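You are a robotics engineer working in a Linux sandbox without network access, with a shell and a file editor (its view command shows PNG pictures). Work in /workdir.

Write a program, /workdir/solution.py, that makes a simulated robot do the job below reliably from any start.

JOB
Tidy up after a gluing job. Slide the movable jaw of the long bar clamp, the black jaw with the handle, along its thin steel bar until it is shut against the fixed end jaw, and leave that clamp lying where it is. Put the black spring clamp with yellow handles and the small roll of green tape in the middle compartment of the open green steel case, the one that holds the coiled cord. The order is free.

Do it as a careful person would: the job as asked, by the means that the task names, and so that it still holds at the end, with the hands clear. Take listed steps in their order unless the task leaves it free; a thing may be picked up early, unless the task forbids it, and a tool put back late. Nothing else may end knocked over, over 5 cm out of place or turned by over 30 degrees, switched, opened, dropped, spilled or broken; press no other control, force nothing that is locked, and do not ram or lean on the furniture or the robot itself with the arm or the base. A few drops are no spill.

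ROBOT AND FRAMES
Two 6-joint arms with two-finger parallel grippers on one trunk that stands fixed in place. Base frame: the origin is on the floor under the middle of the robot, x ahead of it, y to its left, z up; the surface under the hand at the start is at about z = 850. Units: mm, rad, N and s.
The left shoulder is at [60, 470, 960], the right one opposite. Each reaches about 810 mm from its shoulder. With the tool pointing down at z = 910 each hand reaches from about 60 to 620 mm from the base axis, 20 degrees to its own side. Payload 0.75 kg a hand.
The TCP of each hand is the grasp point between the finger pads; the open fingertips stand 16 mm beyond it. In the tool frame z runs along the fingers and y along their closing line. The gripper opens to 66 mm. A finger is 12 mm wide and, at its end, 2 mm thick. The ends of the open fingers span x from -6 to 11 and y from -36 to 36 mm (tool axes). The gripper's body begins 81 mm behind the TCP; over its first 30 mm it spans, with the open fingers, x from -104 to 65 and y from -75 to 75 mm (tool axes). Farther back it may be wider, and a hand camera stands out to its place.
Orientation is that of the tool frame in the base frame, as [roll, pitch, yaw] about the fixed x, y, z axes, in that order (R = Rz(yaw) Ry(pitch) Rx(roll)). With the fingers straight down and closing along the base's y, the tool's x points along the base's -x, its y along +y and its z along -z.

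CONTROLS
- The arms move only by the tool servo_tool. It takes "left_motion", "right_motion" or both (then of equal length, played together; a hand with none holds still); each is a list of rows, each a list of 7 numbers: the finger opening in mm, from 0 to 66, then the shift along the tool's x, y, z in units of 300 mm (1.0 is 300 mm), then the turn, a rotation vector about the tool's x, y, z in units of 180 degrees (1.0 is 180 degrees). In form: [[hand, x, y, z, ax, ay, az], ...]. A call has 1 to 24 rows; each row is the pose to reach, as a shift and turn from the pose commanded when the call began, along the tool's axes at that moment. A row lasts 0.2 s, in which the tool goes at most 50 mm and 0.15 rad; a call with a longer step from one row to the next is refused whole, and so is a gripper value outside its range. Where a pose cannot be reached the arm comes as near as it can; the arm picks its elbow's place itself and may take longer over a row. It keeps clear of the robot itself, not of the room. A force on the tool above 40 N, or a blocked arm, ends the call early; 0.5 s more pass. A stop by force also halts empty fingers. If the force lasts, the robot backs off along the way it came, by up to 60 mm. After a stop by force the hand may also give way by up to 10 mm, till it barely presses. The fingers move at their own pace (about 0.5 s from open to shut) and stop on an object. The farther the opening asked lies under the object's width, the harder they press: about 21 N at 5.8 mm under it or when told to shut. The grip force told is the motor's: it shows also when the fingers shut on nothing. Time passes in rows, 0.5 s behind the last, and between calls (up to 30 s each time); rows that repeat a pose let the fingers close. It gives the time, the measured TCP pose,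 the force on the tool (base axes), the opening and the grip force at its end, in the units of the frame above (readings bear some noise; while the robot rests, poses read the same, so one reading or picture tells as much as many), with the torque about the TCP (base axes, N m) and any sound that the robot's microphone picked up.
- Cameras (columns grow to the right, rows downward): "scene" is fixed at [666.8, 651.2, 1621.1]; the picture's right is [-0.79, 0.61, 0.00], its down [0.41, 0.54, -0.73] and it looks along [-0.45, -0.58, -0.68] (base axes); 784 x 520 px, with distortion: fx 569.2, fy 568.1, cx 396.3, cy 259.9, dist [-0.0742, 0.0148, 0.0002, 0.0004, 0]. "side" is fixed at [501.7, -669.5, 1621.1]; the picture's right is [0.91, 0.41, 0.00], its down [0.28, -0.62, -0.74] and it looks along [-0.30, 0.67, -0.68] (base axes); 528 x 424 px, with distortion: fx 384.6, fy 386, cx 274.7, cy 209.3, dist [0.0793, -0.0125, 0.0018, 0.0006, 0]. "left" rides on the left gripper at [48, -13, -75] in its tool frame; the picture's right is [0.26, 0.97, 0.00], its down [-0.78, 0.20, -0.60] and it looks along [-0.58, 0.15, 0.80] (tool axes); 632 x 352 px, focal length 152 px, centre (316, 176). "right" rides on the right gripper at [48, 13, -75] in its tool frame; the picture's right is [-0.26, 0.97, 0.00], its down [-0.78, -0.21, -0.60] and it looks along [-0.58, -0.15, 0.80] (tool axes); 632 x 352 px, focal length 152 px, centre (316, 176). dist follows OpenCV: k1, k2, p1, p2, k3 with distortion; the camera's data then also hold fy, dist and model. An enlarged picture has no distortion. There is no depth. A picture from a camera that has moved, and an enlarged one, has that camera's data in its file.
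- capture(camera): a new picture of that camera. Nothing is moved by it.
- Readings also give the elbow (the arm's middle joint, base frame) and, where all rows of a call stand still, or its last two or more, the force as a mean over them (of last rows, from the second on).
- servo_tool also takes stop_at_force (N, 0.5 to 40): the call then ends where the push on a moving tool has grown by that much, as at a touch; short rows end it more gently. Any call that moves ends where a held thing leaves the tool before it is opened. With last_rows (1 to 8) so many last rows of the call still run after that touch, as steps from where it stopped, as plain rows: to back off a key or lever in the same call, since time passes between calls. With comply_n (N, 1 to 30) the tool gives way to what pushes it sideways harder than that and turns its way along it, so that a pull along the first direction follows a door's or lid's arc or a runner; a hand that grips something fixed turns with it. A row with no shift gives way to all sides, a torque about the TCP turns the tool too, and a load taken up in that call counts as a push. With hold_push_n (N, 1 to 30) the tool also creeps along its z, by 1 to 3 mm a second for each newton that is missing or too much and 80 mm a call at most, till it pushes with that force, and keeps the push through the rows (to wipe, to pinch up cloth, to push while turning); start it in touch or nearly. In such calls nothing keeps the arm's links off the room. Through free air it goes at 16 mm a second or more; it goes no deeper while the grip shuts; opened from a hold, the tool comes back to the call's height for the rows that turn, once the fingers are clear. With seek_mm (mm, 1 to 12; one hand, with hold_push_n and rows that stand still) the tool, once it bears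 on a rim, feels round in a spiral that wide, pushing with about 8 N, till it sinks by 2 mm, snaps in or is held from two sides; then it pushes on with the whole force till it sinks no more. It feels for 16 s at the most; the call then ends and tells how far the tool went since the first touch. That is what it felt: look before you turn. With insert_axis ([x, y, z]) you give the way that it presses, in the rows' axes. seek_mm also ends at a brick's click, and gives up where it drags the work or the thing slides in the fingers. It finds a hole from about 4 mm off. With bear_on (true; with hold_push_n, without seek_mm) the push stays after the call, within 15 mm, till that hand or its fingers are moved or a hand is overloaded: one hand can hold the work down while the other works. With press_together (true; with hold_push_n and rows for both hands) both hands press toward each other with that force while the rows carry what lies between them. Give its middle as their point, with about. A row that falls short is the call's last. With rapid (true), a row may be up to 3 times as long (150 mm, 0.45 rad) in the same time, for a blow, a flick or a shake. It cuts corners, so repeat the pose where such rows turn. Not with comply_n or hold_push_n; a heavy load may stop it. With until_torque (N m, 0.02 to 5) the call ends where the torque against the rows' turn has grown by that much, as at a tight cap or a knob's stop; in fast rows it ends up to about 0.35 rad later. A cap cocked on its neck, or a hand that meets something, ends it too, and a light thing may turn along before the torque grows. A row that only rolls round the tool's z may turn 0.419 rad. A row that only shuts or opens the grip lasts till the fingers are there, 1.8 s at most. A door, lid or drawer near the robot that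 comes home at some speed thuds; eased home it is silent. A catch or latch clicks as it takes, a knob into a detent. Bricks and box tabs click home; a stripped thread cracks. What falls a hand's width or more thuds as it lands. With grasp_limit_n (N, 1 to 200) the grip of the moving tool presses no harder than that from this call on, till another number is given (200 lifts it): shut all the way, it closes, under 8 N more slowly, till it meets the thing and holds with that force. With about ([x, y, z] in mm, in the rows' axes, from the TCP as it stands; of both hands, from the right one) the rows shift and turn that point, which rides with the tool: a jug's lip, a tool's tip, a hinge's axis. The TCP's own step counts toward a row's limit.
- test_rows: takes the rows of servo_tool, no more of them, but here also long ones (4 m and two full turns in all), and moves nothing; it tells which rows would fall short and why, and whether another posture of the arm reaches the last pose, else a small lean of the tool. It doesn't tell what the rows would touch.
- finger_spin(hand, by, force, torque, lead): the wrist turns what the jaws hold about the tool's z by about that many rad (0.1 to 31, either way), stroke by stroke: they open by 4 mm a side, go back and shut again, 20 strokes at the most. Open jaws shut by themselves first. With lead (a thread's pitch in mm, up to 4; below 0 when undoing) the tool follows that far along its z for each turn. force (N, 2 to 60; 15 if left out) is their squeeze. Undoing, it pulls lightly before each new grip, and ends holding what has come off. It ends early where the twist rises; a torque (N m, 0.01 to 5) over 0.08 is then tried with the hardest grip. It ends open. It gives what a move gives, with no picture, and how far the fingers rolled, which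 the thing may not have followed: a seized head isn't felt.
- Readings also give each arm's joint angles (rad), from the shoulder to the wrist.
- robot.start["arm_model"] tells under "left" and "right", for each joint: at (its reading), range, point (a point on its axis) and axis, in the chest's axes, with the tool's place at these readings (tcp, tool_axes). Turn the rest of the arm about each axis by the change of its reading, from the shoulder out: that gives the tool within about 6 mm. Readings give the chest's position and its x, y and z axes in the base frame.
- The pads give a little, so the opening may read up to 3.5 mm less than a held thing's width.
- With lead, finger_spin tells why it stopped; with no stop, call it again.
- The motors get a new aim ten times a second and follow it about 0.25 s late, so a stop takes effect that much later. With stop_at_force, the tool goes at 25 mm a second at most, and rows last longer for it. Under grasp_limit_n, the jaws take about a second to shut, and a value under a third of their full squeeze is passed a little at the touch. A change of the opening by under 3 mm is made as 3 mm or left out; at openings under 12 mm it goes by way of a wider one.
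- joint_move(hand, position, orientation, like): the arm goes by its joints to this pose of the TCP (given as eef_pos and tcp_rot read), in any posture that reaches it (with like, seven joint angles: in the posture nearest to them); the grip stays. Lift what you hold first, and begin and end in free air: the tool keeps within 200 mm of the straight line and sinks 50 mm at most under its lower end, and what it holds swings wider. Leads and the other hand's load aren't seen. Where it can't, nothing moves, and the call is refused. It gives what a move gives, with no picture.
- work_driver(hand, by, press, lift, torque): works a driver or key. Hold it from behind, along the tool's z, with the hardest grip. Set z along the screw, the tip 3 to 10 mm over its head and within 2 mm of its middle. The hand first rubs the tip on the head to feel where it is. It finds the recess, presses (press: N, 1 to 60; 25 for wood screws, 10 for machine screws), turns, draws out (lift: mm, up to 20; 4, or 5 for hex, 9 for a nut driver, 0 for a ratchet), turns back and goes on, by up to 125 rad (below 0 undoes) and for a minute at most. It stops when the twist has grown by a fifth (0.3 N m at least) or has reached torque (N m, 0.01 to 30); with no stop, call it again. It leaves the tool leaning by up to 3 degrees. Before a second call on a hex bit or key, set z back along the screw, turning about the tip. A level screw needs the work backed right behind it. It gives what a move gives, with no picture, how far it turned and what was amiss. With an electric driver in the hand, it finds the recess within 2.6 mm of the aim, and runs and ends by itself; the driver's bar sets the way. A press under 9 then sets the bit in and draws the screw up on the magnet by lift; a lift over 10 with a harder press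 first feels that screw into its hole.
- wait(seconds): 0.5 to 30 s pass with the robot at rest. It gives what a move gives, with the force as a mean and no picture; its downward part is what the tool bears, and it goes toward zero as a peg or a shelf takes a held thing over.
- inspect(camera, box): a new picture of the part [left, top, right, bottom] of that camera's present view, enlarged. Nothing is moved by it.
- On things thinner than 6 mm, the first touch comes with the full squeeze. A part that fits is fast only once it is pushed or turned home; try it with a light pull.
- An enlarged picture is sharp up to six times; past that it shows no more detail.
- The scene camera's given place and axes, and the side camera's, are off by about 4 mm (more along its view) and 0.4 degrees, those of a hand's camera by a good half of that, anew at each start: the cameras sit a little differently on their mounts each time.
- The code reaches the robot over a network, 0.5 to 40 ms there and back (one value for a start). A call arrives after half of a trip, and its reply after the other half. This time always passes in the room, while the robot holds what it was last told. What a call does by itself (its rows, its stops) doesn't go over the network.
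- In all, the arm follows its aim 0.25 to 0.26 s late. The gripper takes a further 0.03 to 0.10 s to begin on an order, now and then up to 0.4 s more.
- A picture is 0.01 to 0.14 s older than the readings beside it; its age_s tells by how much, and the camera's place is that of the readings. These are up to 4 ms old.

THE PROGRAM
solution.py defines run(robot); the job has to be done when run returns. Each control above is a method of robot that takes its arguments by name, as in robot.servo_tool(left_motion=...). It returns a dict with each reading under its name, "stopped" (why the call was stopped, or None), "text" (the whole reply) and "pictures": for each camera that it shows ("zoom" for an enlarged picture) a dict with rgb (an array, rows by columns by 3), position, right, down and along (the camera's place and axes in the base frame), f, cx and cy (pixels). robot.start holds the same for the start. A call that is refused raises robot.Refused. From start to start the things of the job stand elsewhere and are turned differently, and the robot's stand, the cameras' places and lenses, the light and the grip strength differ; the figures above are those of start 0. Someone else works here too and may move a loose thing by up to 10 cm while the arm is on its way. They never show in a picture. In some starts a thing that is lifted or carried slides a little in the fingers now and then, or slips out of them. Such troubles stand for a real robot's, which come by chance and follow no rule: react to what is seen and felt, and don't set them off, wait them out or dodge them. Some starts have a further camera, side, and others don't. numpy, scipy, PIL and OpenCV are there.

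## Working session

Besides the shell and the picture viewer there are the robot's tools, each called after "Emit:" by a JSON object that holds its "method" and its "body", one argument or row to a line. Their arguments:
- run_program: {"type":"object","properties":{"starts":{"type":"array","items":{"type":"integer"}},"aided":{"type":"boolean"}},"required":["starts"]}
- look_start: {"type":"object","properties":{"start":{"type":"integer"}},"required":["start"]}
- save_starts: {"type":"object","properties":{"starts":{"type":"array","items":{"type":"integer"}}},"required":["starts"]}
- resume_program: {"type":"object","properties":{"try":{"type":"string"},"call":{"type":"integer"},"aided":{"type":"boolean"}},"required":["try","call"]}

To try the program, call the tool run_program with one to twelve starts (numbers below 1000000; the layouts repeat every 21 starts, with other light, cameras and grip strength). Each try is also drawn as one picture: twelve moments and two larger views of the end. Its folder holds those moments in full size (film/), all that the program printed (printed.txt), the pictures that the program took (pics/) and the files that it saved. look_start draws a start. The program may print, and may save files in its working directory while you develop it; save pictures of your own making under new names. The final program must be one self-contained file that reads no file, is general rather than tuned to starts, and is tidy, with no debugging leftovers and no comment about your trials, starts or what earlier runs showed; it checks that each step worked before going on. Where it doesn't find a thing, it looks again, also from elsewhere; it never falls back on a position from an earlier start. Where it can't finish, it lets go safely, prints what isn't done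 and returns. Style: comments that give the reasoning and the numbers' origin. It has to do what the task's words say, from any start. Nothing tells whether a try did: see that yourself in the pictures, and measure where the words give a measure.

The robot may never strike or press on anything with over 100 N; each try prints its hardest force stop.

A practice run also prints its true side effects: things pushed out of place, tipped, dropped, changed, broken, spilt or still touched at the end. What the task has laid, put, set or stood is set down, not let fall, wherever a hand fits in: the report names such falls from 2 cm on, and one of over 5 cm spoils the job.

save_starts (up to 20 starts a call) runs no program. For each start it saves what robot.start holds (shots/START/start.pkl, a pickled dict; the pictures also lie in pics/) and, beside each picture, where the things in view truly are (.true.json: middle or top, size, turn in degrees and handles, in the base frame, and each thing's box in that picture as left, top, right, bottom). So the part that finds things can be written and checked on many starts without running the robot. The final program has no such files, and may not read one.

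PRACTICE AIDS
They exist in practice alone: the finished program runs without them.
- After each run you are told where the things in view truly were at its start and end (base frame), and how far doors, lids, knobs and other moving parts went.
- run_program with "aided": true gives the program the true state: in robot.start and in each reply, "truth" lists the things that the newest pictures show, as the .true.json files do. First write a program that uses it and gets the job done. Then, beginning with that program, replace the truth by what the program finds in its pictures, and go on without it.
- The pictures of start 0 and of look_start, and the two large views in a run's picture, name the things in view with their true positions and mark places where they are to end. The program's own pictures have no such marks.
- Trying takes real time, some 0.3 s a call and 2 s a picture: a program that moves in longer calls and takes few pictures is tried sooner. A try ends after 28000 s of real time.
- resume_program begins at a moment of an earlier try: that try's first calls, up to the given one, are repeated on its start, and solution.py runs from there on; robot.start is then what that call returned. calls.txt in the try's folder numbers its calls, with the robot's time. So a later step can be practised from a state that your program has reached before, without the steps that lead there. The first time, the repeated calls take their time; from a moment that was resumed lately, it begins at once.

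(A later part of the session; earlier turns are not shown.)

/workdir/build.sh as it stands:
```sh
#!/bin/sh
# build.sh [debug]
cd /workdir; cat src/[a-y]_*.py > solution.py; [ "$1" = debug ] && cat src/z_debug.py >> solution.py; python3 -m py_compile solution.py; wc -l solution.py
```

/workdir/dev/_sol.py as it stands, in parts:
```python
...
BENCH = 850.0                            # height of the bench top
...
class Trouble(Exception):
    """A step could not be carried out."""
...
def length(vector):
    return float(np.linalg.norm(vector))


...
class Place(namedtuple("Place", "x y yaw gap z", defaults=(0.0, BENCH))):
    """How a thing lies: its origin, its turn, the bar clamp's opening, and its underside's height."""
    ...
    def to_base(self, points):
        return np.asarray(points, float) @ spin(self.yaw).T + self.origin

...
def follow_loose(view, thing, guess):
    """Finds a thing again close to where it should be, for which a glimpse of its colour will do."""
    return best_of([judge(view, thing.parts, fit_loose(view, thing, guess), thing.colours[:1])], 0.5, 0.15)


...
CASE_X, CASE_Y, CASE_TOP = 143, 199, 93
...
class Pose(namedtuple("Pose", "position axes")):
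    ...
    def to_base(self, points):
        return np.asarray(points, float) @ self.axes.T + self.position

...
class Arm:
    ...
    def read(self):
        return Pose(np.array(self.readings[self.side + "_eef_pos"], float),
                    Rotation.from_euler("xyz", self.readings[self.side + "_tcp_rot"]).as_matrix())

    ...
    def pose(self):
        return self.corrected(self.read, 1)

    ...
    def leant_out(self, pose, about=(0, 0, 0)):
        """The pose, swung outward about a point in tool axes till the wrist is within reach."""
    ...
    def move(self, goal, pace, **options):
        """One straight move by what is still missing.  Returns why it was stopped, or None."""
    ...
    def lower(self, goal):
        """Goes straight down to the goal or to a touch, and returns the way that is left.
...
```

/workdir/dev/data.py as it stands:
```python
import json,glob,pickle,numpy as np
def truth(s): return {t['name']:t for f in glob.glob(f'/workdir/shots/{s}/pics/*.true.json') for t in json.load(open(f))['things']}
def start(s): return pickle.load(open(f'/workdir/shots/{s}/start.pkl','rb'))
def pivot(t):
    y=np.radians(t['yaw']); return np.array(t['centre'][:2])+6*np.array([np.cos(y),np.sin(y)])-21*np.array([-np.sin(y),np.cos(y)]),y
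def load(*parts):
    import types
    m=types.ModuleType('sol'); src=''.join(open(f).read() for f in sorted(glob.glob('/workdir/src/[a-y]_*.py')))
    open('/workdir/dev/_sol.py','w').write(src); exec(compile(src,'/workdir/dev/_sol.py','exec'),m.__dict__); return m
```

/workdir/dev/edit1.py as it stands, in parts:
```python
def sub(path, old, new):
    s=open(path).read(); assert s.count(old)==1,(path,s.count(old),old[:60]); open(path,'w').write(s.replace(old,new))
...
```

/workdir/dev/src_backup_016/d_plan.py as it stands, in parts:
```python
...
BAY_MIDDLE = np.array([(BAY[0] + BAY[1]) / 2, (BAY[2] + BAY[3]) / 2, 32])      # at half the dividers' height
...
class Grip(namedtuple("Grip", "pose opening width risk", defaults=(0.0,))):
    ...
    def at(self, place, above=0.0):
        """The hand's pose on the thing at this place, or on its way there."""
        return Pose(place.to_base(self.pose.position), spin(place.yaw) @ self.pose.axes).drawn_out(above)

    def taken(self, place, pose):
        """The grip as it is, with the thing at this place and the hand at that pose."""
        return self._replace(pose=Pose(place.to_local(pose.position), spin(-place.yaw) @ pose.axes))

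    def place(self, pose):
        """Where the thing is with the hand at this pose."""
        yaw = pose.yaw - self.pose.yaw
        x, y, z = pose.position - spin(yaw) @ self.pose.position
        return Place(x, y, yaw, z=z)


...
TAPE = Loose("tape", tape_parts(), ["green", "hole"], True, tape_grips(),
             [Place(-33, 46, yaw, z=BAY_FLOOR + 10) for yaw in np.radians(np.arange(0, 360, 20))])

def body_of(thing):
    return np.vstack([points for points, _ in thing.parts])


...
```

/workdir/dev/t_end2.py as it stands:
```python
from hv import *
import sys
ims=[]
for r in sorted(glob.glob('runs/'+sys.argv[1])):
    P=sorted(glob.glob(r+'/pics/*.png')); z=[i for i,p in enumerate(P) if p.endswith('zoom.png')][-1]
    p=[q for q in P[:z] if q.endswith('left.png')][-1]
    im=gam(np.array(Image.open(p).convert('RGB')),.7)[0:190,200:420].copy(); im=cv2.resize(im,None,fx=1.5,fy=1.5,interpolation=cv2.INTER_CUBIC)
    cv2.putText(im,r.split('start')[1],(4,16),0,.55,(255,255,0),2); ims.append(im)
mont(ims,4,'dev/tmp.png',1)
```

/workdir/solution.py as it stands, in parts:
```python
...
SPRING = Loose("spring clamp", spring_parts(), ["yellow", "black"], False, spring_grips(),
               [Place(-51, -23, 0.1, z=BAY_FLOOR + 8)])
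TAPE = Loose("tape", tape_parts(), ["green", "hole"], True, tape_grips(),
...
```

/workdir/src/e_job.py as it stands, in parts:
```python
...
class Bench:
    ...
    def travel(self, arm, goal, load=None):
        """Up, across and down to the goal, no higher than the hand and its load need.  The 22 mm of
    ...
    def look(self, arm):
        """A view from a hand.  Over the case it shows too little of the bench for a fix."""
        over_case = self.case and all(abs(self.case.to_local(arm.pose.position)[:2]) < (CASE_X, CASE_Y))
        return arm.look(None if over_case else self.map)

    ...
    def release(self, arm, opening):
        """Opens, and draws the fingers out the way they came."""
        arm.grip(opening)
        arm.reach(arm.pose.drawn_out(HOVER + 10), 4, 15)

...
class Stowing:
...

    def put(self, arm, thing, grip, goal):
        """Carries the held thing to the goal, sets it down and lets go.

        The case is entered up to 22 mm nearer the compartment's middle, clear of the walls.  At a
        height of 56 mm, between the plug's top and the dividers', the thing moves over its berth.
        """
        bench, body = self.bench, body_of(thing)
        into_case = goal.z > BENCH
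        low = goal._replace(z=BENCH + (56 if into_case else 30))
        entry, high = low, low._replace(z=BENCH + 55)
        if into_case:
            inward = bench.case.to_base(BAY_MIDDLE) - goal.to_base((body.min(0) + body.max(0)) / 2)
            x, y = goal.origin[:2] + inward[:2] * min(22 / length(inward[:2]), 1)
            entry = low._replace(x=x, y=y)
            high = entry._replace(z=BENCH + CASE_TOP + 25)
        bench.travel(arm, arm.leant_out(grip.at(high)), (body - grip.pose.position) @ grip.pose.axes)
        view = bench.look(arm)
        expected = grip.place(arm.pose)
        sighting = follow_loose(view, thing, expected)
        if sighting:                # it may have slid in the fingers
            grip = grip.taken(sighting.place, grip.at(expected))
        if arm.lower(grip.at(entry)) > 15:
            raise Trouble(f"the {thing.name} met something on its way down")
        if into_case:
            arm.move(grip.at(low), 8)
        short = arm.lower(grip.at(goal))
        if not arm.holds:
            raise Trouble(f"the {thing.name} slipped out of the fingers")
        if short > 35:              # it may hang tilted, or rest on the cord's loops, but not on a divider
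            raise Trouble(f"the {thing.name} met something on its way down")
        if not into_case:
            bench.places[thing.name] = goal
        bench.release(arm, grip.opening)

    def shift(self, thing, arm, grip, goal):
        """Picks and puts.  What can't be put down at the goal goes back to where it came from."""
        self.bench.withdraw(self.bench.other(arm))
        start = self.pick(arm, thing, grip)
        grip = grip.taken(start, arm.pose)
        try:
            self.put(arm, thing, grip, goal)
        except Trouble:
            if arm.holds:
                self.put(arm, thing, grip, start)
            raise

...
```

```bash
cd /workdir && cat > dev/e.py <<'EOF'
from edit1 import *
s=open('src/e_job.py').read()
a=s.index('    def put(self'); b=s.index('    def shift(self')
s=s[:a]+'''    def put(self, arm, thing, grip, goal):
        """Carries the held thing to the goal, sets it down and lets go.

        The case is entered up to 22 mm nearer the compartment's middle, clear of the walls.  At a
        height of 56 mm, between the plug's top and the dividers', the thing moves over its berth.
        If it catches there on a divider or a raised loop of the cord, it gives way to the middle.
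        """
        bench, body = self.bench, body_of(thing)
        into_case = goal.z > BENCH
        spots, low, high = [goal], BENCH + 30, BENCH + 55
        if into_case:
            inward = (bench.case.to_base(BAY_MIDDLE) - goal.to_base((body.min(0) + body.max(0)) / 2))[:2]
            spots = [goal._replace(x=goal.x + x, y=goal.y + y)
                     for x, y in np.outer((0, 0.5, 1), inward * min(22 / length(inward), 1))]
            low, high = BENCH + 56, BENCH + CASE_TOP + 25
        load = (body - grip.pose.position) @ grip.pose.axes
        bench.travel(arm, arm.leant_out(grip.at(spots[-1]._replace(z=high))), load)
        view = bench.look(arm)
        expected = grip.place(arm.pose)
        sighting = follow_loose(view, thing, expected)
        if sighting:                # it may have slid in the fingers
            grip = grip.taken(sighting.place, grip.at(expected))
        if arm.lower(grip.at(spots[-1]._replace(z=low))) > 15:
            raise Trouble(f"the {thing.name} met something on its way down")
        for spot in spots:
            if into_case:
                arm.move(grip.at(spot._replace(z=low)), 8)
            short = arm.lower(grip.at(spot))
            if short < 20:          # the cord's crossings lie as high as that
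                break
        if not arm.holds:
            raise Trouble(f"the {thing.name} slipped out of the fingers")
        if short > 35:              # it may hang tilted, but mustn't be left on a divider
            raise Trouble(f"the {thing.name} met something on its way down")
        if not into_case:
            bench.places[thing.name] = goal
        bench.release(arm, grip.opening)

'''+s[b:]
open('src/e_job.py','w').write(s)
sub('src/d_plan.py','Place(-33, 46, yaw','Place(-33, 42, yaw')
EOF
python3 dev/e.py; ./build.sh debug
```

```text
1545 solution.py
```

```bash
cd /workdir && sed -i 's/Place(-33, 42, yaw/Place(-33, 51, yaw/; s/Place(-51, -23, 0.1/Place(-51, -35, 0.1/' solution.py && grep -n "Place(-33\|Place(-51" solution.py
```

```text
977:               [Place(-51, -35, 0.1, z=BAY_FLOOR + 8)])
979:             [Place(-33, 51, yaw, z=BAY_FLOOR + 10) for yaw in np.radians(np.arange(0, 360, 20))])
```

Emit:
{"method": "run_program", "body": {
  "starts": [1014,1009],
  "aided": true
}}

```text
start 1014: the program ran to its end; ended at 437 s after 405 calls; force stops 0; side effects: none; picture: runs/021_start1014/film.png
truly, at the start (base frame, mm): bar clamp jaw middle [330.0, -249.0, 864.0], slid to 100.0 (shut -35.0, open 300.0); spring clamp middle [474.0, 114.0, 862.0], turned 152.0 degrees; steel case middle bay top [367.0, 405.0, 854.0], turned -90.0 degrees; insulating tape middle [313.0, 126.0, 859.0], turned -160.0 degrees; steel drill case latch middle [254.0, 250.0, 902.0], turned to 172.0 degrees (shut 0.0, open 172.0); square battery middle [351.0, 266.0, 883.0], turned 90.0 degrees; bar clamp middle [308.0, -234.0, 864.0], turned 0.0 degrees; old cordless drill middle [456.0, 305.0, 883.0], turned 90.0 degrees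; steel case handle middle [229.0, 397.0, 897.0], turned to 28.2 degrees (shut 0.0, open 85.0); old cordless drill trigger middle [463.0, 304.0, 883.0], slid to -0.0 (shut 0.0, open 8.0); box charger plug middle [445.0, 355.0, 871.0], turned -174.0 degrees; sanding block middle [580.0, -100.0, 865.0], turned -10.0 degrees; box charger cord middle [365.0, 425.0, 871.0]; steel drill case middle [406.0, 400.0, 896.0], turned -90.0 degrees
truly, at the end (base frame, mm): bar clamp jaw middle [330.0, -387.0, 864.0], slid to -35.0 (shut -35.0, open 300.0); spring clamp middle [351.0, 400.0, 885.0], turned 3.0 degrees; steel case middle bay top [367.0, 405.0, 854.0], turned -90.0 degrees; insulating tape middle [355.0, 446.0, 875.0], turned 148.0 degrees; steel drill case latch middle [254.0, 250.0, 902.0], turned to 172.0 degrees (shut 0.0, open 172.0); steel case handle middle [229.0, 397.0, 897.0], turned to 28.4 degrees (shut 0.0, open 85.0); square battery middle [351.0, 266.0, 883.0], turned 90.0 degrees; bar clamp middle [307.0, -237.0, 860.0], turned 0.0 degrees; box charger cord middle [369.0, 425.0, 869.0]; box charger plug middle [445.0, 355.0, 871.0], turned 146.0 degrees; old cordless drill trigger middle [463.0, 304.0, 883.0], slid to -0.0 (shut 0.0, open 8.0); steel drill case middle [406.0, 400.0, 896.0], turned -90.0 degrees; old cordless drill middle [456.0, 305.0, 883.0], turned 90.0 degrees; box charger middle [388.0, 542.0, 903.0], turned -90.0 degrees
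truly, parts that move: bar clamp jaw slides from -35 (shut) to 300 (open) mm: 100 at the start, -35 to 100 on the way, -35 at the end; steel drill case latch turns from 0 (shut) to 172 (open) degrees: 172 at the start, 172 to 172 on the way, 172 at the end; steel case handle turns from 0 (shut) to 85 (open) degrees: 28.2 at the start, 28.2 to 28.4 on the way, 28.4 at the end; old cordless drill trigger slides from 0 (shut) to 8 (open) mm: -0 at the start, -0 to -0 on the way, -0 at the end; steel drill case latch turns from 0 (shut) to 172 (open) degrees: 172 at the start, 172 to 172 on the way, 172 at the end; steel drill case latch turns from 0 (shut) to 172 (open) degrees: 172 at the start, 172 to 172 on the way, 172 at the end; square battery catch turns from 0 (shut) to 7 (open) degrees: -0 at the start, -0 to -0 on the way, -0 at the end; old cordless drill chuck turns from 0 (shut) to 360 (open) degrees: 0.4 at the start, 0.4 to 0.4 on the way, 0.4 at the end
Setback: the left hand was stopped, as the held thing left the tool.
Setback: the left hand was stopped, as the held thing left the tool.
Setback: the left hand was stopped, as the held thing left the tool.
Setback: the left hand was stopped, as the held thing left the tool.
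Setback: the left hand was stopped, as the held thing left the tool.

start 1009: the program ran to its end; ended at 287 s after 268 calls; force stops 0; side effects: none; picture: runs/021_start1009/film.png
truly, at the start (base frame, mm): bar clamp jaw middle [330.0, -250.0, 864.0], slid to 100.0 (shut -35.0, open 300.0); spring clamp middle [558.0, 95.0, 862.0], turned -74.0 degrees; steel case middle bay top [367.0, 405.0, 854.0], turned -90.0 degrees; insulating tape middle [387.0, 68.0, 859.0], turned 145.0 degrees; steel drill case latch middle [254.0, 250.0, 902.0], turned to 172.0 degrees (shut 0.0, open 172.0); square battery catch middle [332.0, 227.0, 883.0], turned to -0.0 degrees (shut 0.0, open 7.0); square battery middle [351.0, 266.0, 883.0], turned 90.0 degrees; steel case handle middle [229.0, 397.0, 897.0], turned to 28.2 degrees (shut 0.0, open 85.0); old cordless drill middle [456.0, 305.0, 883.0], turned 90.0 degrees; bar clamp middle [308.0, -234.0, 864.0], turned 0.0 degrees; old cordless drill trigger middle [463.0, 304.0, 883.0], slid to -0.0 (shut 0.0, open 8.0); box charger plug middle [446.0, 355.0, 871.0], turned -174.0 degrees; box charger cord middle [365.0, 425.0, 871.0]; steel drill case middle [406.0, 400.0, 896.0], turned -90.0 degrees; sanding block middle [580.0, -100.0, 865.0], turned -10.0 degrees
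truly, at the end (base frame, mm): bar clamp jaw middle [332.0, -387.0, 864.0], slid to -35.0 (shut -35.0, open 300.0); spring clamp middle [342.0, 335.0, 870.0], turned 0.0 degrees; steel case middle bay top [367.0, 405.0, 854.0], turned -90.0 degrees; insulating tape middle [373.0, 441.0, 871.0], turned 103.0 degrees; steel drill case latch middle [254.0, 250.0, 902.0], turned to 172.0 degrees (shut 0.0, open 172.0); steel case handle middle [229.0, 396.0, 897.0], turned to 28.4 degrees (shut 0.0, open 85.0); square battery middle [351.0, 266.0, 883.0], turned 90.0 degrees; bar clamp middle [308.0, -237.0, 860.0], turned 1.0 degrees; box charger cord middle [366.0, 423.0, 870.0]; steel drill case latch middle [254.0, 550.0, 902.0], turned to 172.0 degrees (shut 0.0, open 172.0); box charger plug middle [446.0, 355.0, 871.0], turned -165.0 degrees; old cordless drill trigger middle [463.0, 304.0, 883.0], slid to -0.0 (shut 0.0, open 8.0); steel drill case middle [406.0, 400.0, 896.0], turned -90.0 degrees; old cordless drill middle [456.0, 305.0, 883.0], turned 90.0 degrees; box charger middle [388.0, 542.0, 903.0], turned -90.0 degrees
truly, parts that move: bar clamp jaw slides from -35 (shut) to 300 (open) mm: 100 at the start, -35 to 100.1 on the way, -35 at the end; steel drill case latch turns from 0 (shut) to 172 (open) degrees: 172 at the start, 172 to 172 on the way, 172 at the end; square battery catch turns from 0 (shut) to 7 (open) degrees: -0 at the start, -0 to -0 on the way, -0 at the end; steel case handle turns from 0 (shut) to 85 (open) degrees: 28.2 at the start, 28.2 to 28.4 on the way, 28.4 at the end; old cordless drill trigger slides from 0 (shut) to 8 (open) mm: -0 at the start, -0 to -0 on the way, -0 at the end; steel drill case latch turns from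 0 (shut) to 172 (open) degrees: 172 at the start, 172 to 172 on the way, 172 at the end; steel drill case latch turns from 0 (shut) to 172 (open) degrees: 172 at the start, 172 to 172 on the way, 172 at the end; old cordless drill chuck turns from 0 (shut) to 360 (open) degrees: 0.4 at the start, 0.4 to 0.4 on the way, 0.4 at the end
Setback: the left hand was stopped, as the held thing left the tool.
Setback: the left hand was stopped, as the held thing left the tool.
Setback: the left hand was stopped, as the held thing left the tool.
```

```bash
cd /workdir && for s in 1014 1009; do echo == $s; grep -n -E "plan|truth|held thing left the tool;|missing" runs/021_start$s/log.txt | sed -E 's/ \| B .*//; s/ yaw.*stopped in/ ... /' | cut -c1-150; done; python3 dev/t_end2.py '021*'
```

```text
== 1014
8:  * plan tape -> left G([[ -1.5 -23.1  26. ] yaw -10 lean [ 0. -0.]] o34 w16) P(376.6,450.3,280.4d,g0.0,z864) 2.7s
22:    truth T 313,127,860 y-160.0 t0 | S 474,114,862 y152.0 t2
49:    truth T 374,442,872 y119.0 t4 | S 474,114,862 y152.0 t2
53:  * missing  -> ['spring clamp'] 0.0s
54:    truth T 374,442,872 y119.0 t4 | S 474,114,862 y152.0 t2
55:  * plan spring clamp -> left G([[-22.5  25.1  23.4] yaw 169 lean [ 2.2 11.3]] o32 w16) P(430.0,70.0,151.7d,g0.0,z850) 2.6s
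70:    truth T 374,442,872 y119.0 t4 | S 472,113,862 y151.0 t1
72:mv l t=63.7 by [ 0.  0. 90.] to [[484.8 103.3 961.5] ...  row 4 (left hand): the held thing left the tool; the commanded pose is now the   
78:    truth T 374,442,872 y119.0 t4 | S 467,106,862 y146.0 t2
80:    truth T 374,442,872 y119.0 t4 | S 467,106,862 y146.0 t2
85:  * missing  -> ['spring clamp'] 0.0s
86:    truth T 374,442,872 y119.0 t4 | S 467,106,862 y146.0 t2
90:  * plan spring clamp -> left G([[ 7.5  1.2 25.5] yaw 180 lean [-6.9 -0. ]] o66 w54) P(430.0,70.0,125.7d,g0.0,z850) 2.6s
104:    truth T 374,442,872 y119.0 t4 | S 467,107,862 y146.0 t1
124:    truth T 374,442,872 y119.0 t4 | S 415,53,862 y125.0 t2
126:  * plan spring clamp -> left G([[ 7.5  0.  22. ] yaw 180 lean [-0. -0.]] o66 w54) P(410.0,70.0,125.7d,g0.0,z850) 2.5s
147:    truth T 374,442,872 y119.0 t4 | S 415,53,862 y125.0 t1
166:    truth T 374,442,872 y119.0 t4 | S 395,54,862 y125.0 t2
168:  * plan spring clamp -> left G([[ 7.5  0.  22. ] yaw 180 lean [-0. -0.]] o66 w54) P(410.0,90.0,125.7d,g0.0,z850) 2.4s
183:    truth T 374,442,872 y119.0 t4 | S 395,54,862 y125.0 t1
186:mv l t=142.9 by [ 3.5 -4.5 27.9] to [[405.6  76.7 931.6] ...  row 2 (left hand): the held thing left the tool; the commanded pose is now the   
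193:    truth T 374,442,872 y119.0 t4 | S 389,67,862 y124.0 t2
195:    truth T 374,442,872 y119.0 t4 | S 389,67,862 y124.0 t2
200:  * missing  -> ['spring clamp'] 0.0s
201:    truth T 374,442,872 y119.0 t4 | S 389,67,862 y124.0 t2
205:  * plan spring clamp -> left G([[ 7.5  0.  22. ] yaw 180 lean [-0. -0.]] o66 w54) P(330.0,90.0,104.3d,g0.0,z850) 2.2s
219:    truth T 374,442,872 y119.0 t4 | S 388,65,862 y125.0 t1
221:mv l t=167.9 by [ 0.  0. 60.] to [[398.5  88.4 931.5] ...  row 3 (left hand): the held thing left the tool; the commanded pose is now the   
228:    truth T 374,442,872 y119.0 t4 | S 381,74,862 y125.0 t2
230:    truth T 374,442,872 y119.0 t4 | S 381,74,862 y125.0 t2
234:  * missing  -> ['spring clamp'] 0.0s
235:    truth T 374,442,872 y119.0 t4 | S 381,74,862 y125.0 t2
239:  * plan spring clamp -> left G([[ 7.5  0.  22. ] yaw 180 lean [-0. -0.]] o66 w54) P(390.0,50.0,145.1d,g0.0,z850) 2.1s
262:    truth T 374,442,872 y119.0 t4 | S 381,74,862 y125.0 t1
281:    truth T 374,442,872 y119.0 t4 | S 381,30,862 y144.0 t2
283:  * plan spring clamp -> left G([[ 7.5  0.  22. ] yaw 180 lean [-0. -0.]] o66 w54) P(390.0,50.0,145.1d,g0.0,z850) 2.1s
298:    truth T 374,442,872 y119.0 t4 | S 382,30,862 y144.0 t1
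318:    truth T 374,442,872 y119.0 t4 | S 383,30,862 y144.0 t2
320:  * plan spring clamp -> left G([[ 7.5  0.  22. ] yaw 180 lean [-0. -0.]] o66 w54) P(390.0,50.0,145.1d,g0.0,z850) 2.6s
335:    truth T 374,442,872 y119.0 t4 | S 383,31,862 y144.0 t1
354:    truth T 374,442,872 y119.0 t4 | S 382,32,862 y144.0 t2
356:  * plan spring clamp -> left G([[ 7.5  0.  22. ] yaw 180 lean [-0. -0.]] o66 w54) P(390.0,50.0,145.1d,g0.0,z850) 2.7s
371:    truth T 374,442,872 y119.0 t4 | S 382,32,862 y144.0 t1
391:    truth T 374,442,872 y119.0 t4 | S 382,31,862 y145.0 t2
393:  * plan spring clamp -> left G([[ 7.5  0.  22. ] yaw 180 lean [-0. -0.]] o66 w54) P(390.0,50.0,145.1d,g0.0,z850) 2.4s
408:    truth T 374,442,872 y119.0 t4 | S 382,30,862 y145.0 t1
411:mv l t=299.4 by [ 2.5 -3.7 28.1] to [[383.3  54.5 931.3] ...  row 2 (left hand): the held thing left the tool; the commanded pose is now the   
417:    truth T 374,442,872 y119.0 t4 | S 360,49,862 y147.0 t2
419:    truth T 374,442,872 y119.0 t4 | S 360,49,862 y147.0 t2
422:  * missing  -> ['spring clamp'] 0.0s
423:    truth T 374,442,872 y119.0 t4 | S 360,49,862 y147.0 t2
427:  * plan spring clamp -> left G([[13.5  1.2 25.8] yaw 0 lean [-6.9  5.7]] o66 w54) P(359.3,364.2,6.1d,g0.0,z862) 0.1s
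440:    truth T 374,442,872 y119.0 t4 | S 362,50,862 y147.0 t1
442:mv l t=325.5 by [  0.   0. 135.] to [[ 355.1   75.8 1009. ] ...  row 6 (left hand): the held thing left the tool; the commanded pose is now the   
448:    truth T 374,442,872 y119.0 t4 | S 349,67,862 y149.0 t2
450:    truth T 374,442,872 y119.0 t4 | S 349,67,862 y149.0 t2
454:  * missing  -> ['spring clamp'] 0.1s
455:    truth T 374,442,872 y119.0 t4 | S 349,67,862 y149.0 t2
460:  * plan spring clamp -> left G([[13.5  1.2 25.8] yaw 0 lean [-6.9  5.7]] o66 w54) P(359.3,364.2,6.1d,g0.0,z862) 0.1s
473:    truth T 374,442,872 y119.0 t4 | S 350,67,862 y149.0 t1
496:    truth T 355,446,875 y148.0 t24 | S 351,400,885 y3.0 t19
501:  * missing  ->  0.0s
502:    truth T 355,446,875 y148.0 t24 | S 351,400,885 y3.0 t19
510:    truth T 355,446,875 y148.0 t24 | S 351,400,885 y3.0 t19
524:    truth T 355,446,875 y148.0 t24 | S 351,400,885 y3.0 t19
530:    truth T 355,446,875 y148.0 t24 | S 351,400,885 y3.0 t19
551:    truth T 355,446,875 y148.0 t24 | S 351,400,885 y3.0 t19
557:    truth T 355,446,875 y148.0 t24 | S 351,400,885 y3.0 t19
566:    truth T 355,446,875 y148.0 t24 | S 351,400,885 y3.0 t19
== 1009
9:  * plan tape -> left G([[19.2 12.9 26. ] yaw -50 lean [-0.  0.]] o34 w16) P(379.2,439.3,320.3d,g0.0,z864) 2.9s
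25:    truth T 386,68,859 y143.0 t0 | S 558,95,862 y-74.0 t2
48:    truth T 373,441,871 y103.0 t7 | S 558,95,862 y-74.0 t2
52:  * missing  -> ['spring clamp'] 0.0s
53:    truth T 373,441,871 y103.0 t7 | S 558,95,862 y-74.0 t2
54:  * plan spring clamp -> left G([[14.8 -1.2 27.3] yaw -0 lean [  6.9 -17.2]] o66 w54) P(410.0,90.0,365.9d,g0.0,z850) 2.9s
69:    truth T 373,441,871 y103.0 t7 | S 557,94,862 y-75.0 t1
90:    truth T 373,441,871 y103.0 t7 | S 392,119,862 y8.0 t2
92:  * plan spring clamp -> left G([[13.5  1.2 25.8] yaw 0 lean [-6.9  5.7]] o66 w54) P(361.6,353.2,6.0d,g0.0,z862) 0.1s
108:    truth T 373,441,871 y103.0 t7 | S 392,119,862 y8.0 t2
110:mv l t=92.1 by [  0.   0. 120.] to [[416.   90.6 993.2] ...  row 5 (left hand): the held thing left the tool; the commanded pose is now the   
117:    truth T 373,441,871 y103.0 t7 | S 397,125,862 y9.0 t2
119:    truth T 373,441,871 y103.0 t7 | S 397,125,862 y9.0 t2
123:  * missing  -> ['spring clamp'] 0.0s
124:    truth T 373,441,871 y103.0 t7 | S 397,125,862 y9.0 t2
128:  * plan spring clamp -> left G([[12.5  0.  22. ] yaw 0 lean [-0. -0.]] o66 w54) P(390.0,50.0,-8.9d,g0.0,z850) 2.8s
142:    truth T 373,441,871 y103.0 t7 | S 397,126,862 y10.0 t1
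161:    truth T 373,441,871 y103.0 t7 | S 385,86,862 y-11.0 t2
163:  * plan spring clamp -> left G([[13.5  1.2 25.8] yaw 0 lean [-6.9  5.7]] o66 w54) P(361.6,353.2,6.0d,g0.0,z862) 0.1s
178:    truth T 373,441,871 y103.0 t7 | S 385,85,862 y-11.0 t1
181:mv l t=139.9 by [ 0.   0.1 30.3] to [[403.9  49.7 997.5] ...  row 2 (left hand): the held thing left the tool; the commanded pose is now the   
187:    truth T 373,441,871 y103.0 t7 | S 421,114,862 y-18.0 t178
189:    truth T 373,441,871 y103.0 t7 | S 421,114,862 y-18.0 t178
193:  * missing  -> ['spring clamp'] 0.0s
194:    truth T 373,441,871 y103.0 t7 | S 421,114,862 y-18.0 t178
198:  * plan spring clamp -> left G([[12.5 -1.2 25.5] yaw 0 lean [ 6.9 -0. ]] o66 w54) P(390.0,70.0,362.0d,g0.0,z850) 2.3s
212:    truth T 373,441,871 y103.0 t7 | S 422,115,862 y-18.0 t179
214:mv l t=163.5 by [  0.   0. 120.] to [[448.3 118.1 996.2] ...  row 5 (left hand): the held thing left the tool; the commanded pose is now the   
220:    truth T 373,441,871 y103.0 t7 | S 428,111,862 y-17.0 t178
222:    truth T 373,441,871 y103.0 t7 | S 428,111,862 y-17.0 t178
226:  * missing  -> ['spring clamp'] 0.0s
227:    truth T 373,441,871 y103.0 t7 | S 428,111,862 y-17.0 t178
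231:  * plan spring clamp -> left G([[12.5 -1.2 25.5] yaw 0 lean [ 6.9 -0. ]] o66 w54) P(390.0,70.0,362.9d,g0.0,z850) 2.1s
246:    truth T 373,441,871 y103.0 t7 | S 428,111,862 y-17.0 t179
265:    truth T 373,441,871 y103.0 t7 | S 381,61,862 y1.0 t178
267:  * plan spring clamp -> left G([[13.5  1.2 25.8] yaw 0 lean [-6.9  5.7]] o66 w54) P(361.6,353.2,6.0d,g0.0,z862) 0.1s
283:    truth T 373,441,871 y103.0 t7 | S 381,60,862 y1.0 t179
305:    truth T 373,441,871 y103.0 t7 | S 342,335,870 y0.0 t173
309:  * missing  ->  0.0s
310:    truth T 373,441,871 y103.0 t7 | S 342,335,870 y0.0 t173
318:    truth T 373,441,871 y103.0 t7 | S 342,335,870 y0.0 t173
334:    truth T 373,441,871 y103.0 t7 | S 342,335,870 y0.0 t173
339:    truth T 373,441,871 y103.0 t7 | S 342,335,870 y0.0 t173
359:    truth T 373,441,871 y103.0 t7 | S 342,335,870 y0.0 t173
364:    truth T 373,441,871 y103.0 t7 | S 342,335,870 y0.0 t173
375:    truth T 373,441,871 y103.0 t7 | S 342,335,870 y0.0 t173
```

View /workdir/dev/tmp.png

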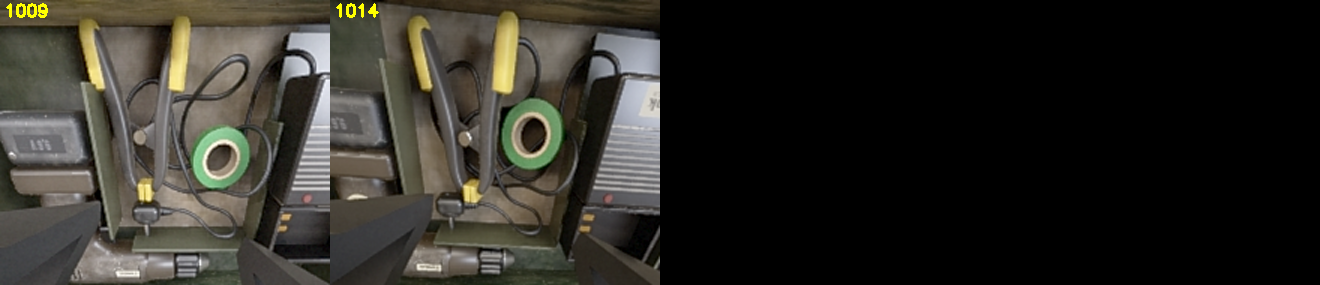

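```bash
cd /workdir && sed -n 35,46p runs/021_start1014/log.txt | cut -c1-160; echo; sed -n 484,494p runs/021_start1014/log.txt | cut -c1-160; echo; sed -n 294,303p runs/021_start1009/log.txt | cut -c1-160; ./build.sh; cat dev/t_plan.py
```

```text
mv l t=34.4 by [-0.9 -0.7 -9.4] to [[350.6 424.3 931.4] yaw -89 lean [-0.   0.1]] err [0.3 0.7 0.5] 0.2d F [ 1.3 -0.2  5.8] w 13.6 q7 -1.57 st 350   
mv l t=35.5 by [ 2.4 21.2 -0.5] to [[353.4 446.1 931.4] yaw -89 lean [-0.   0.1]] err [-1.1 -4.1 -1. ] 0.6d F [-0.8 -3.3  5.1] w 13.6 q7 -1.64 st 350   
mv l t=36.4 by [  0.3   1.2 -12. ] to [[352.6 443.2 918.4] yaw -89 lean [-0.   0.1]] err [ 1.5 -1.2  5.2] 0.7d F [ 0.2 -5.1 15.8] w 13.6 q7 -1.64 st 345   
mv l t=37.4 by [-2.  -6.9  7.8] to [[352.  435.2 931.4] yaw -89 lean [-0.   0.1]] err [-2.9  5.  -7.9] 1.1d F [-11.    0.4  -2.2] w 13.6 q7 -1.60 st 345   
mv l t=38.3 by [  1.   -1.7 -12. ] to [[350.2 438.4 911.5] yaw -89 lean [-0.   0.1]] err [3.8 0.6 6.5] 0.8d F [-1.   0.2 14.6] w 13.6 q7 -1.60 st 343   
mv l t=39.4 by [ -3.3 -14.8  13.4] to [[350.6 424.3 931.4] yaw -89 lean [-0.   0.1]] err [ -4.8   0.5 -11.7] 1.9d F [-5.2  1.9 -7.3] w 13.6 q7 -1.57 st 345   
mv l t=40.4 by [  1.9  -0.2 -12. ] to [[347.7 424.6 907.7] yaw -89 lean [-0.   0.1]] err [ 3.9 -0.9  8. ] 0.5d F [2.3 0.9 5.9] w 13.6 q7 -1.58 st 342   
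mv l t=41.3 by [ -3.3   0.8 -12. ] to [[348.4 424.5 903.7] yaw -89 lean [-0.   0.1]] err [ 0.1 -0.4  1.2] 0.3d F [1.7 0.6 7.3] w 13.6 q7 -1.58 st 334   
mv l t=42.2 by [  1.7   0.3 -12. ] to [[350.1 424.3 892.9] yaw -89 lean [-0.   0.1]] err [-0.1 -0.2 -0.6] 0.4d F [2.2 0.8 6.2] w 13.6 q7 -1.57 st 332   
mv l t=42.9 by [ 0.6  0.1 -2.9] to [[350.6 424.3 889.4] yaw -89 lean [-0.   0.1]] err [ 0.5 -0.1  0.5] 0.3d F [1.6 1.6 7.8] w 13.6 q7 -1.57 st 332   
grip l 34.0 -> 33.7 0.1 [[350.4 424.1 888.1] yaw -89 lean [0.  0.1]]
mv l t=45.2 by [ 0.1  0.  43. ] to [[350.5 424.1 931.1] yaw -89 lean [0.  0.1]] err [ -4.    0.1 -11.6] 2.0d F [-1.2 -0.1 -9.4] w 33.7 q7 -1.57 st 346   

mv l t=370.1 by [  0.8   1.  -12. ] to [[382.5 387.1 956. ] yaw 6 lean [-7.4  5.2]] err [-0.4 -0.9 -0.2] 0.1d F [ 1.7 -0.2  5.1] w 56.1 q7 0.12 st 405   
mv l t=371.0 by [  0.7   1.  -12. ] to [[382.8 387.2 943.8] yaw 6 lean [-7.4  5.2]] err [ 0.8  0.1 -0.2] 0.4d F [ 2.9 -0.4  5.8] w 56.1 q7 0.12 st 402   
mv l t=371.9 by [ -0.4  -0.1 -12. ] to [[383.1 387.2 931.6] yaw 6 lean [-7.4  5.2]] err [-0.2  1.   0.5] 0.4d F [1.4 1.3 5.9] w 56.1 q7 0.11 st 395   
mv l t=373.1 by [ -9.2 -20.9  -1.3] to [[373.8 367.3 930.8] yaw 6 lean [-7.4  5.2]] err [-0.3  2.4 -6.3] 1.0d F [ 9.4 -0.2  2.4] w 56.1 q7 0.16 st 389   
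mv l t=374.0 by [  0.1  -0.8 -12. ] to [[373.6 368.9 912.5] yaw 6 lean [-7.4  5.2]] err [ 0.2 -0.9  4.2] 0.4d F [4.9 0.7 4.8] w 56.1 q7 0.15 st 382   
mv l t=374.9 by [ -0.1   0.4 -12. ] to [[373.7 368.4 904.7] yaw 6 lean [-7.4  5.2]] err [ 0.1 -0.5  1.6] 0.5d F [0.5 1.4 3.9] w 56.1 q7 0.15 st 378   
mv l t=375.9 by [ -0.   -0.1 -12. ] to [[373.7 367.8 894.3] yaw 6 lean [-7.4  5.2]] err [ 0.1 -1.3  1.6] 0.3d F [ 2.6 -0.8  7.9] w 56.1 q7 0.14 st 375   
mv l t=376.8 by [-0.1  0.8 -9.1] to [[373.8 367.3 886.8] yaw 6 lean [-7.4  5.2]] err [ 0.3 -0.4  1.7] 0.1d F [ 2.3 -0.4 11.8] w 56.1 q7 0.13 st 373   
grip l 66.0 -> 66.0 0.0 [[373.3 367.2 884.1] yaw 6 lean [-7.1  5.9]]
mv l t=379.0 by [-0.5  4.9 43. ] to [[372.8 372.1 927.1] yaw 6 lean [-7.1  5.9]] err [ -3.6  -0.6 -12.5] 1.8d F [-0.3 -0.3 -9.1] w 66.0 q7 0.15 st 385   
mv l t=379.8 by [ 3.6  0.6 12.5] to [[372.8 372.1 927.1] yaw 6 lean [-7.1  5.9]] err [-0.3  0.9 -0.3] 0.5d F [-0.4 -2.3 -9.3] w 66.0 q7 0.15 st 389   

mv l t=220.6 by [  0.8   1.7 -12. ] to [[384.5 375.2 944.7] yaw 6 lean [-7.   5.3]] err [-0.6  0.7 -0.6] 0.2d F [ 0.5 -1.3  6.4] w 56.2 q7 0.22 st 380   
mv l t=221.6 by [  0.8  -0.2 -12. ] to [[384.8 375.7 932.1] yaw 6 lean [-7.   5.3]] err [ 0.9 -0.   0.5] 0.1d F [ 0.7 -0.9  6.2] w 56.2 q7 0.21 st 376   
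mv l t=222.3 by [-0.8  0.2 -3.9] to [[384.8 375.8 928.7] yaw 6 lean [-7.   5.3]] err [-0.2  0.1  0.1] 0.2d F [ 1.5 -0.4  4.7] w 56.2 q7 0.21 st 374   
mv l t=223.4 by [ -9.2 -20.   -0.1] to [[375.4 355.9 928.7] yaw 6 lean [-7.   5.3]] err [-0.1  4.5 -5.9] 1.0d F [10.4  1.8  2.8] w 56.2 q7 0.26 st 369   
mv l t=224.3 by [  0.   -1.4 -12. ] to [[375.4 359.  910.9] yaw 6 lean [-7.   5.3]] err [-1.   0.4  2.6] 0.3d F [4.7 2.6 6. ] w 56.2 q7 0.25 st 360   
mv l t=225.3 by [  1.1  -1.5 -12. ] to [[375.4 357.9 901.5] yaw 6 lean [-7.   5.3]] err [ 0.1 -0.4  3.4] 1.0d F [-1.7  5.3  9.3] w 56.2 q7 0.24 st 357   
mv l t=226.2 by [ -0.1  -0.6 -12. ] to [[375.4 356.9 892.9] yaw 6 lean [-7.   5.3]] err [ 0.5 -0.6  0.9] 1.0d F [-2.6  6.  11.9] w 56.2 q7 0.23 st 355   
grip l 66.0 -> 64.0 0.0 [[376.5 359.3 893.4] yaw 5 lean [-6.9  5.1]]
mv l t=228.5 by [-0.5  4.8 43. ] to [[376.1 364.1 936.4] yaw 5 lean [-6.9  5.1]] err [ -3.3  -6.3 -15. ] 2.7d F [ 0.9 -2.7 -9.7] w 65.9 q7 0.26 st 369   
mv l t=229.4 by [ 3.3  6.3 15. ] to [[376.1 364.1 936.4] yaw 5 lean [-6.9  5.1]] err [ 0.4 -0.   0.6] 0.6d F [  2.   -2.1 -10.4] w 65.9 q7 0.26 st 372   
1464 solution.py
from data import *
import time,sys
S=load(); np.set_printoptions(precision=1,suppress=True)
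class R: pass
for s in eval(sys.argv[1]):
    r=R(); r.start=start(s); T=truth(s); off=np.array(T['steel case middle bay']['top'][:2])-[367,355]
    j=S.Bench(r); j.case=S.Place(*(off+[406,350]),0); j.clamp=S.Place(*(off+[345,-470]),0,135)
    j.overview=j.screened(r.start['pictures']['scene']); st=S.Stowing(j); sh=S.Shutting(j)
    j.places={'tape':S.Place(*T['insulating tape']['centre'][:2],0),'spring clamp':S.Place(*pivot(T['spring clamp'])[0],pivot(T['spring clamp'])[1])}
    out=f'{s} {off}'
    for th in (S.TAPE,S.SPRING):
        for k in range(3):
            t=time.time()
            try: arm,g,goal=st.plan(th)
            except S.Trouble as e: out+=' FAIL '+str(e); break
            p=j.places[th.name]
            out+=f' | {th.name[0]} ({p.x:.0f},{p.y:.0f},{np.degrees(p.yaw):.0f}) {arm.side[0]} w{g.width} lean{np.degrees(S.length(g.pose.lean)):.0f} c{S.awkwardness(arm,g,p,j.blocks(th.name)):.2f} {time.time()-t:.0f}s'
            j.places[th.name]=goal
            if goal.z>850: out+=f' bay c{S.awkwardness(arm,g,goal,j.blocks(th.name)):.2f} y{np.degrees(g.at(goal).yaw):.0f}'; del j.places[th.name]; break
    sh.settle_over=lambda a,g: print(out,'| hold',g.pose.position,round(np.degrees(g.pose.yaw)),np.degrees(g.pose.lean[:2]),flush=True); j.take=lambda *a:0
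    sh.hold(j.arms[0])
```

```bash
cd /workdir && grep -n "Place(-33\|Place(-51" solution.py; grep -c "development hooks" solution.py; md5sum solution.py; cp solution.py dev/final_022.py
```

```text
977:               [Place(-51, -23, 0.1, z=BAY_FLOOR + 8)])
979:             [Place(-33, 42, yaw, z=BAY_FLOOR + 10) for yaw in np.radians(np.arange(0, 360, 20))])
0
2ef32dc6eadc49367d9e28b4b3440b5d  solution.py
```

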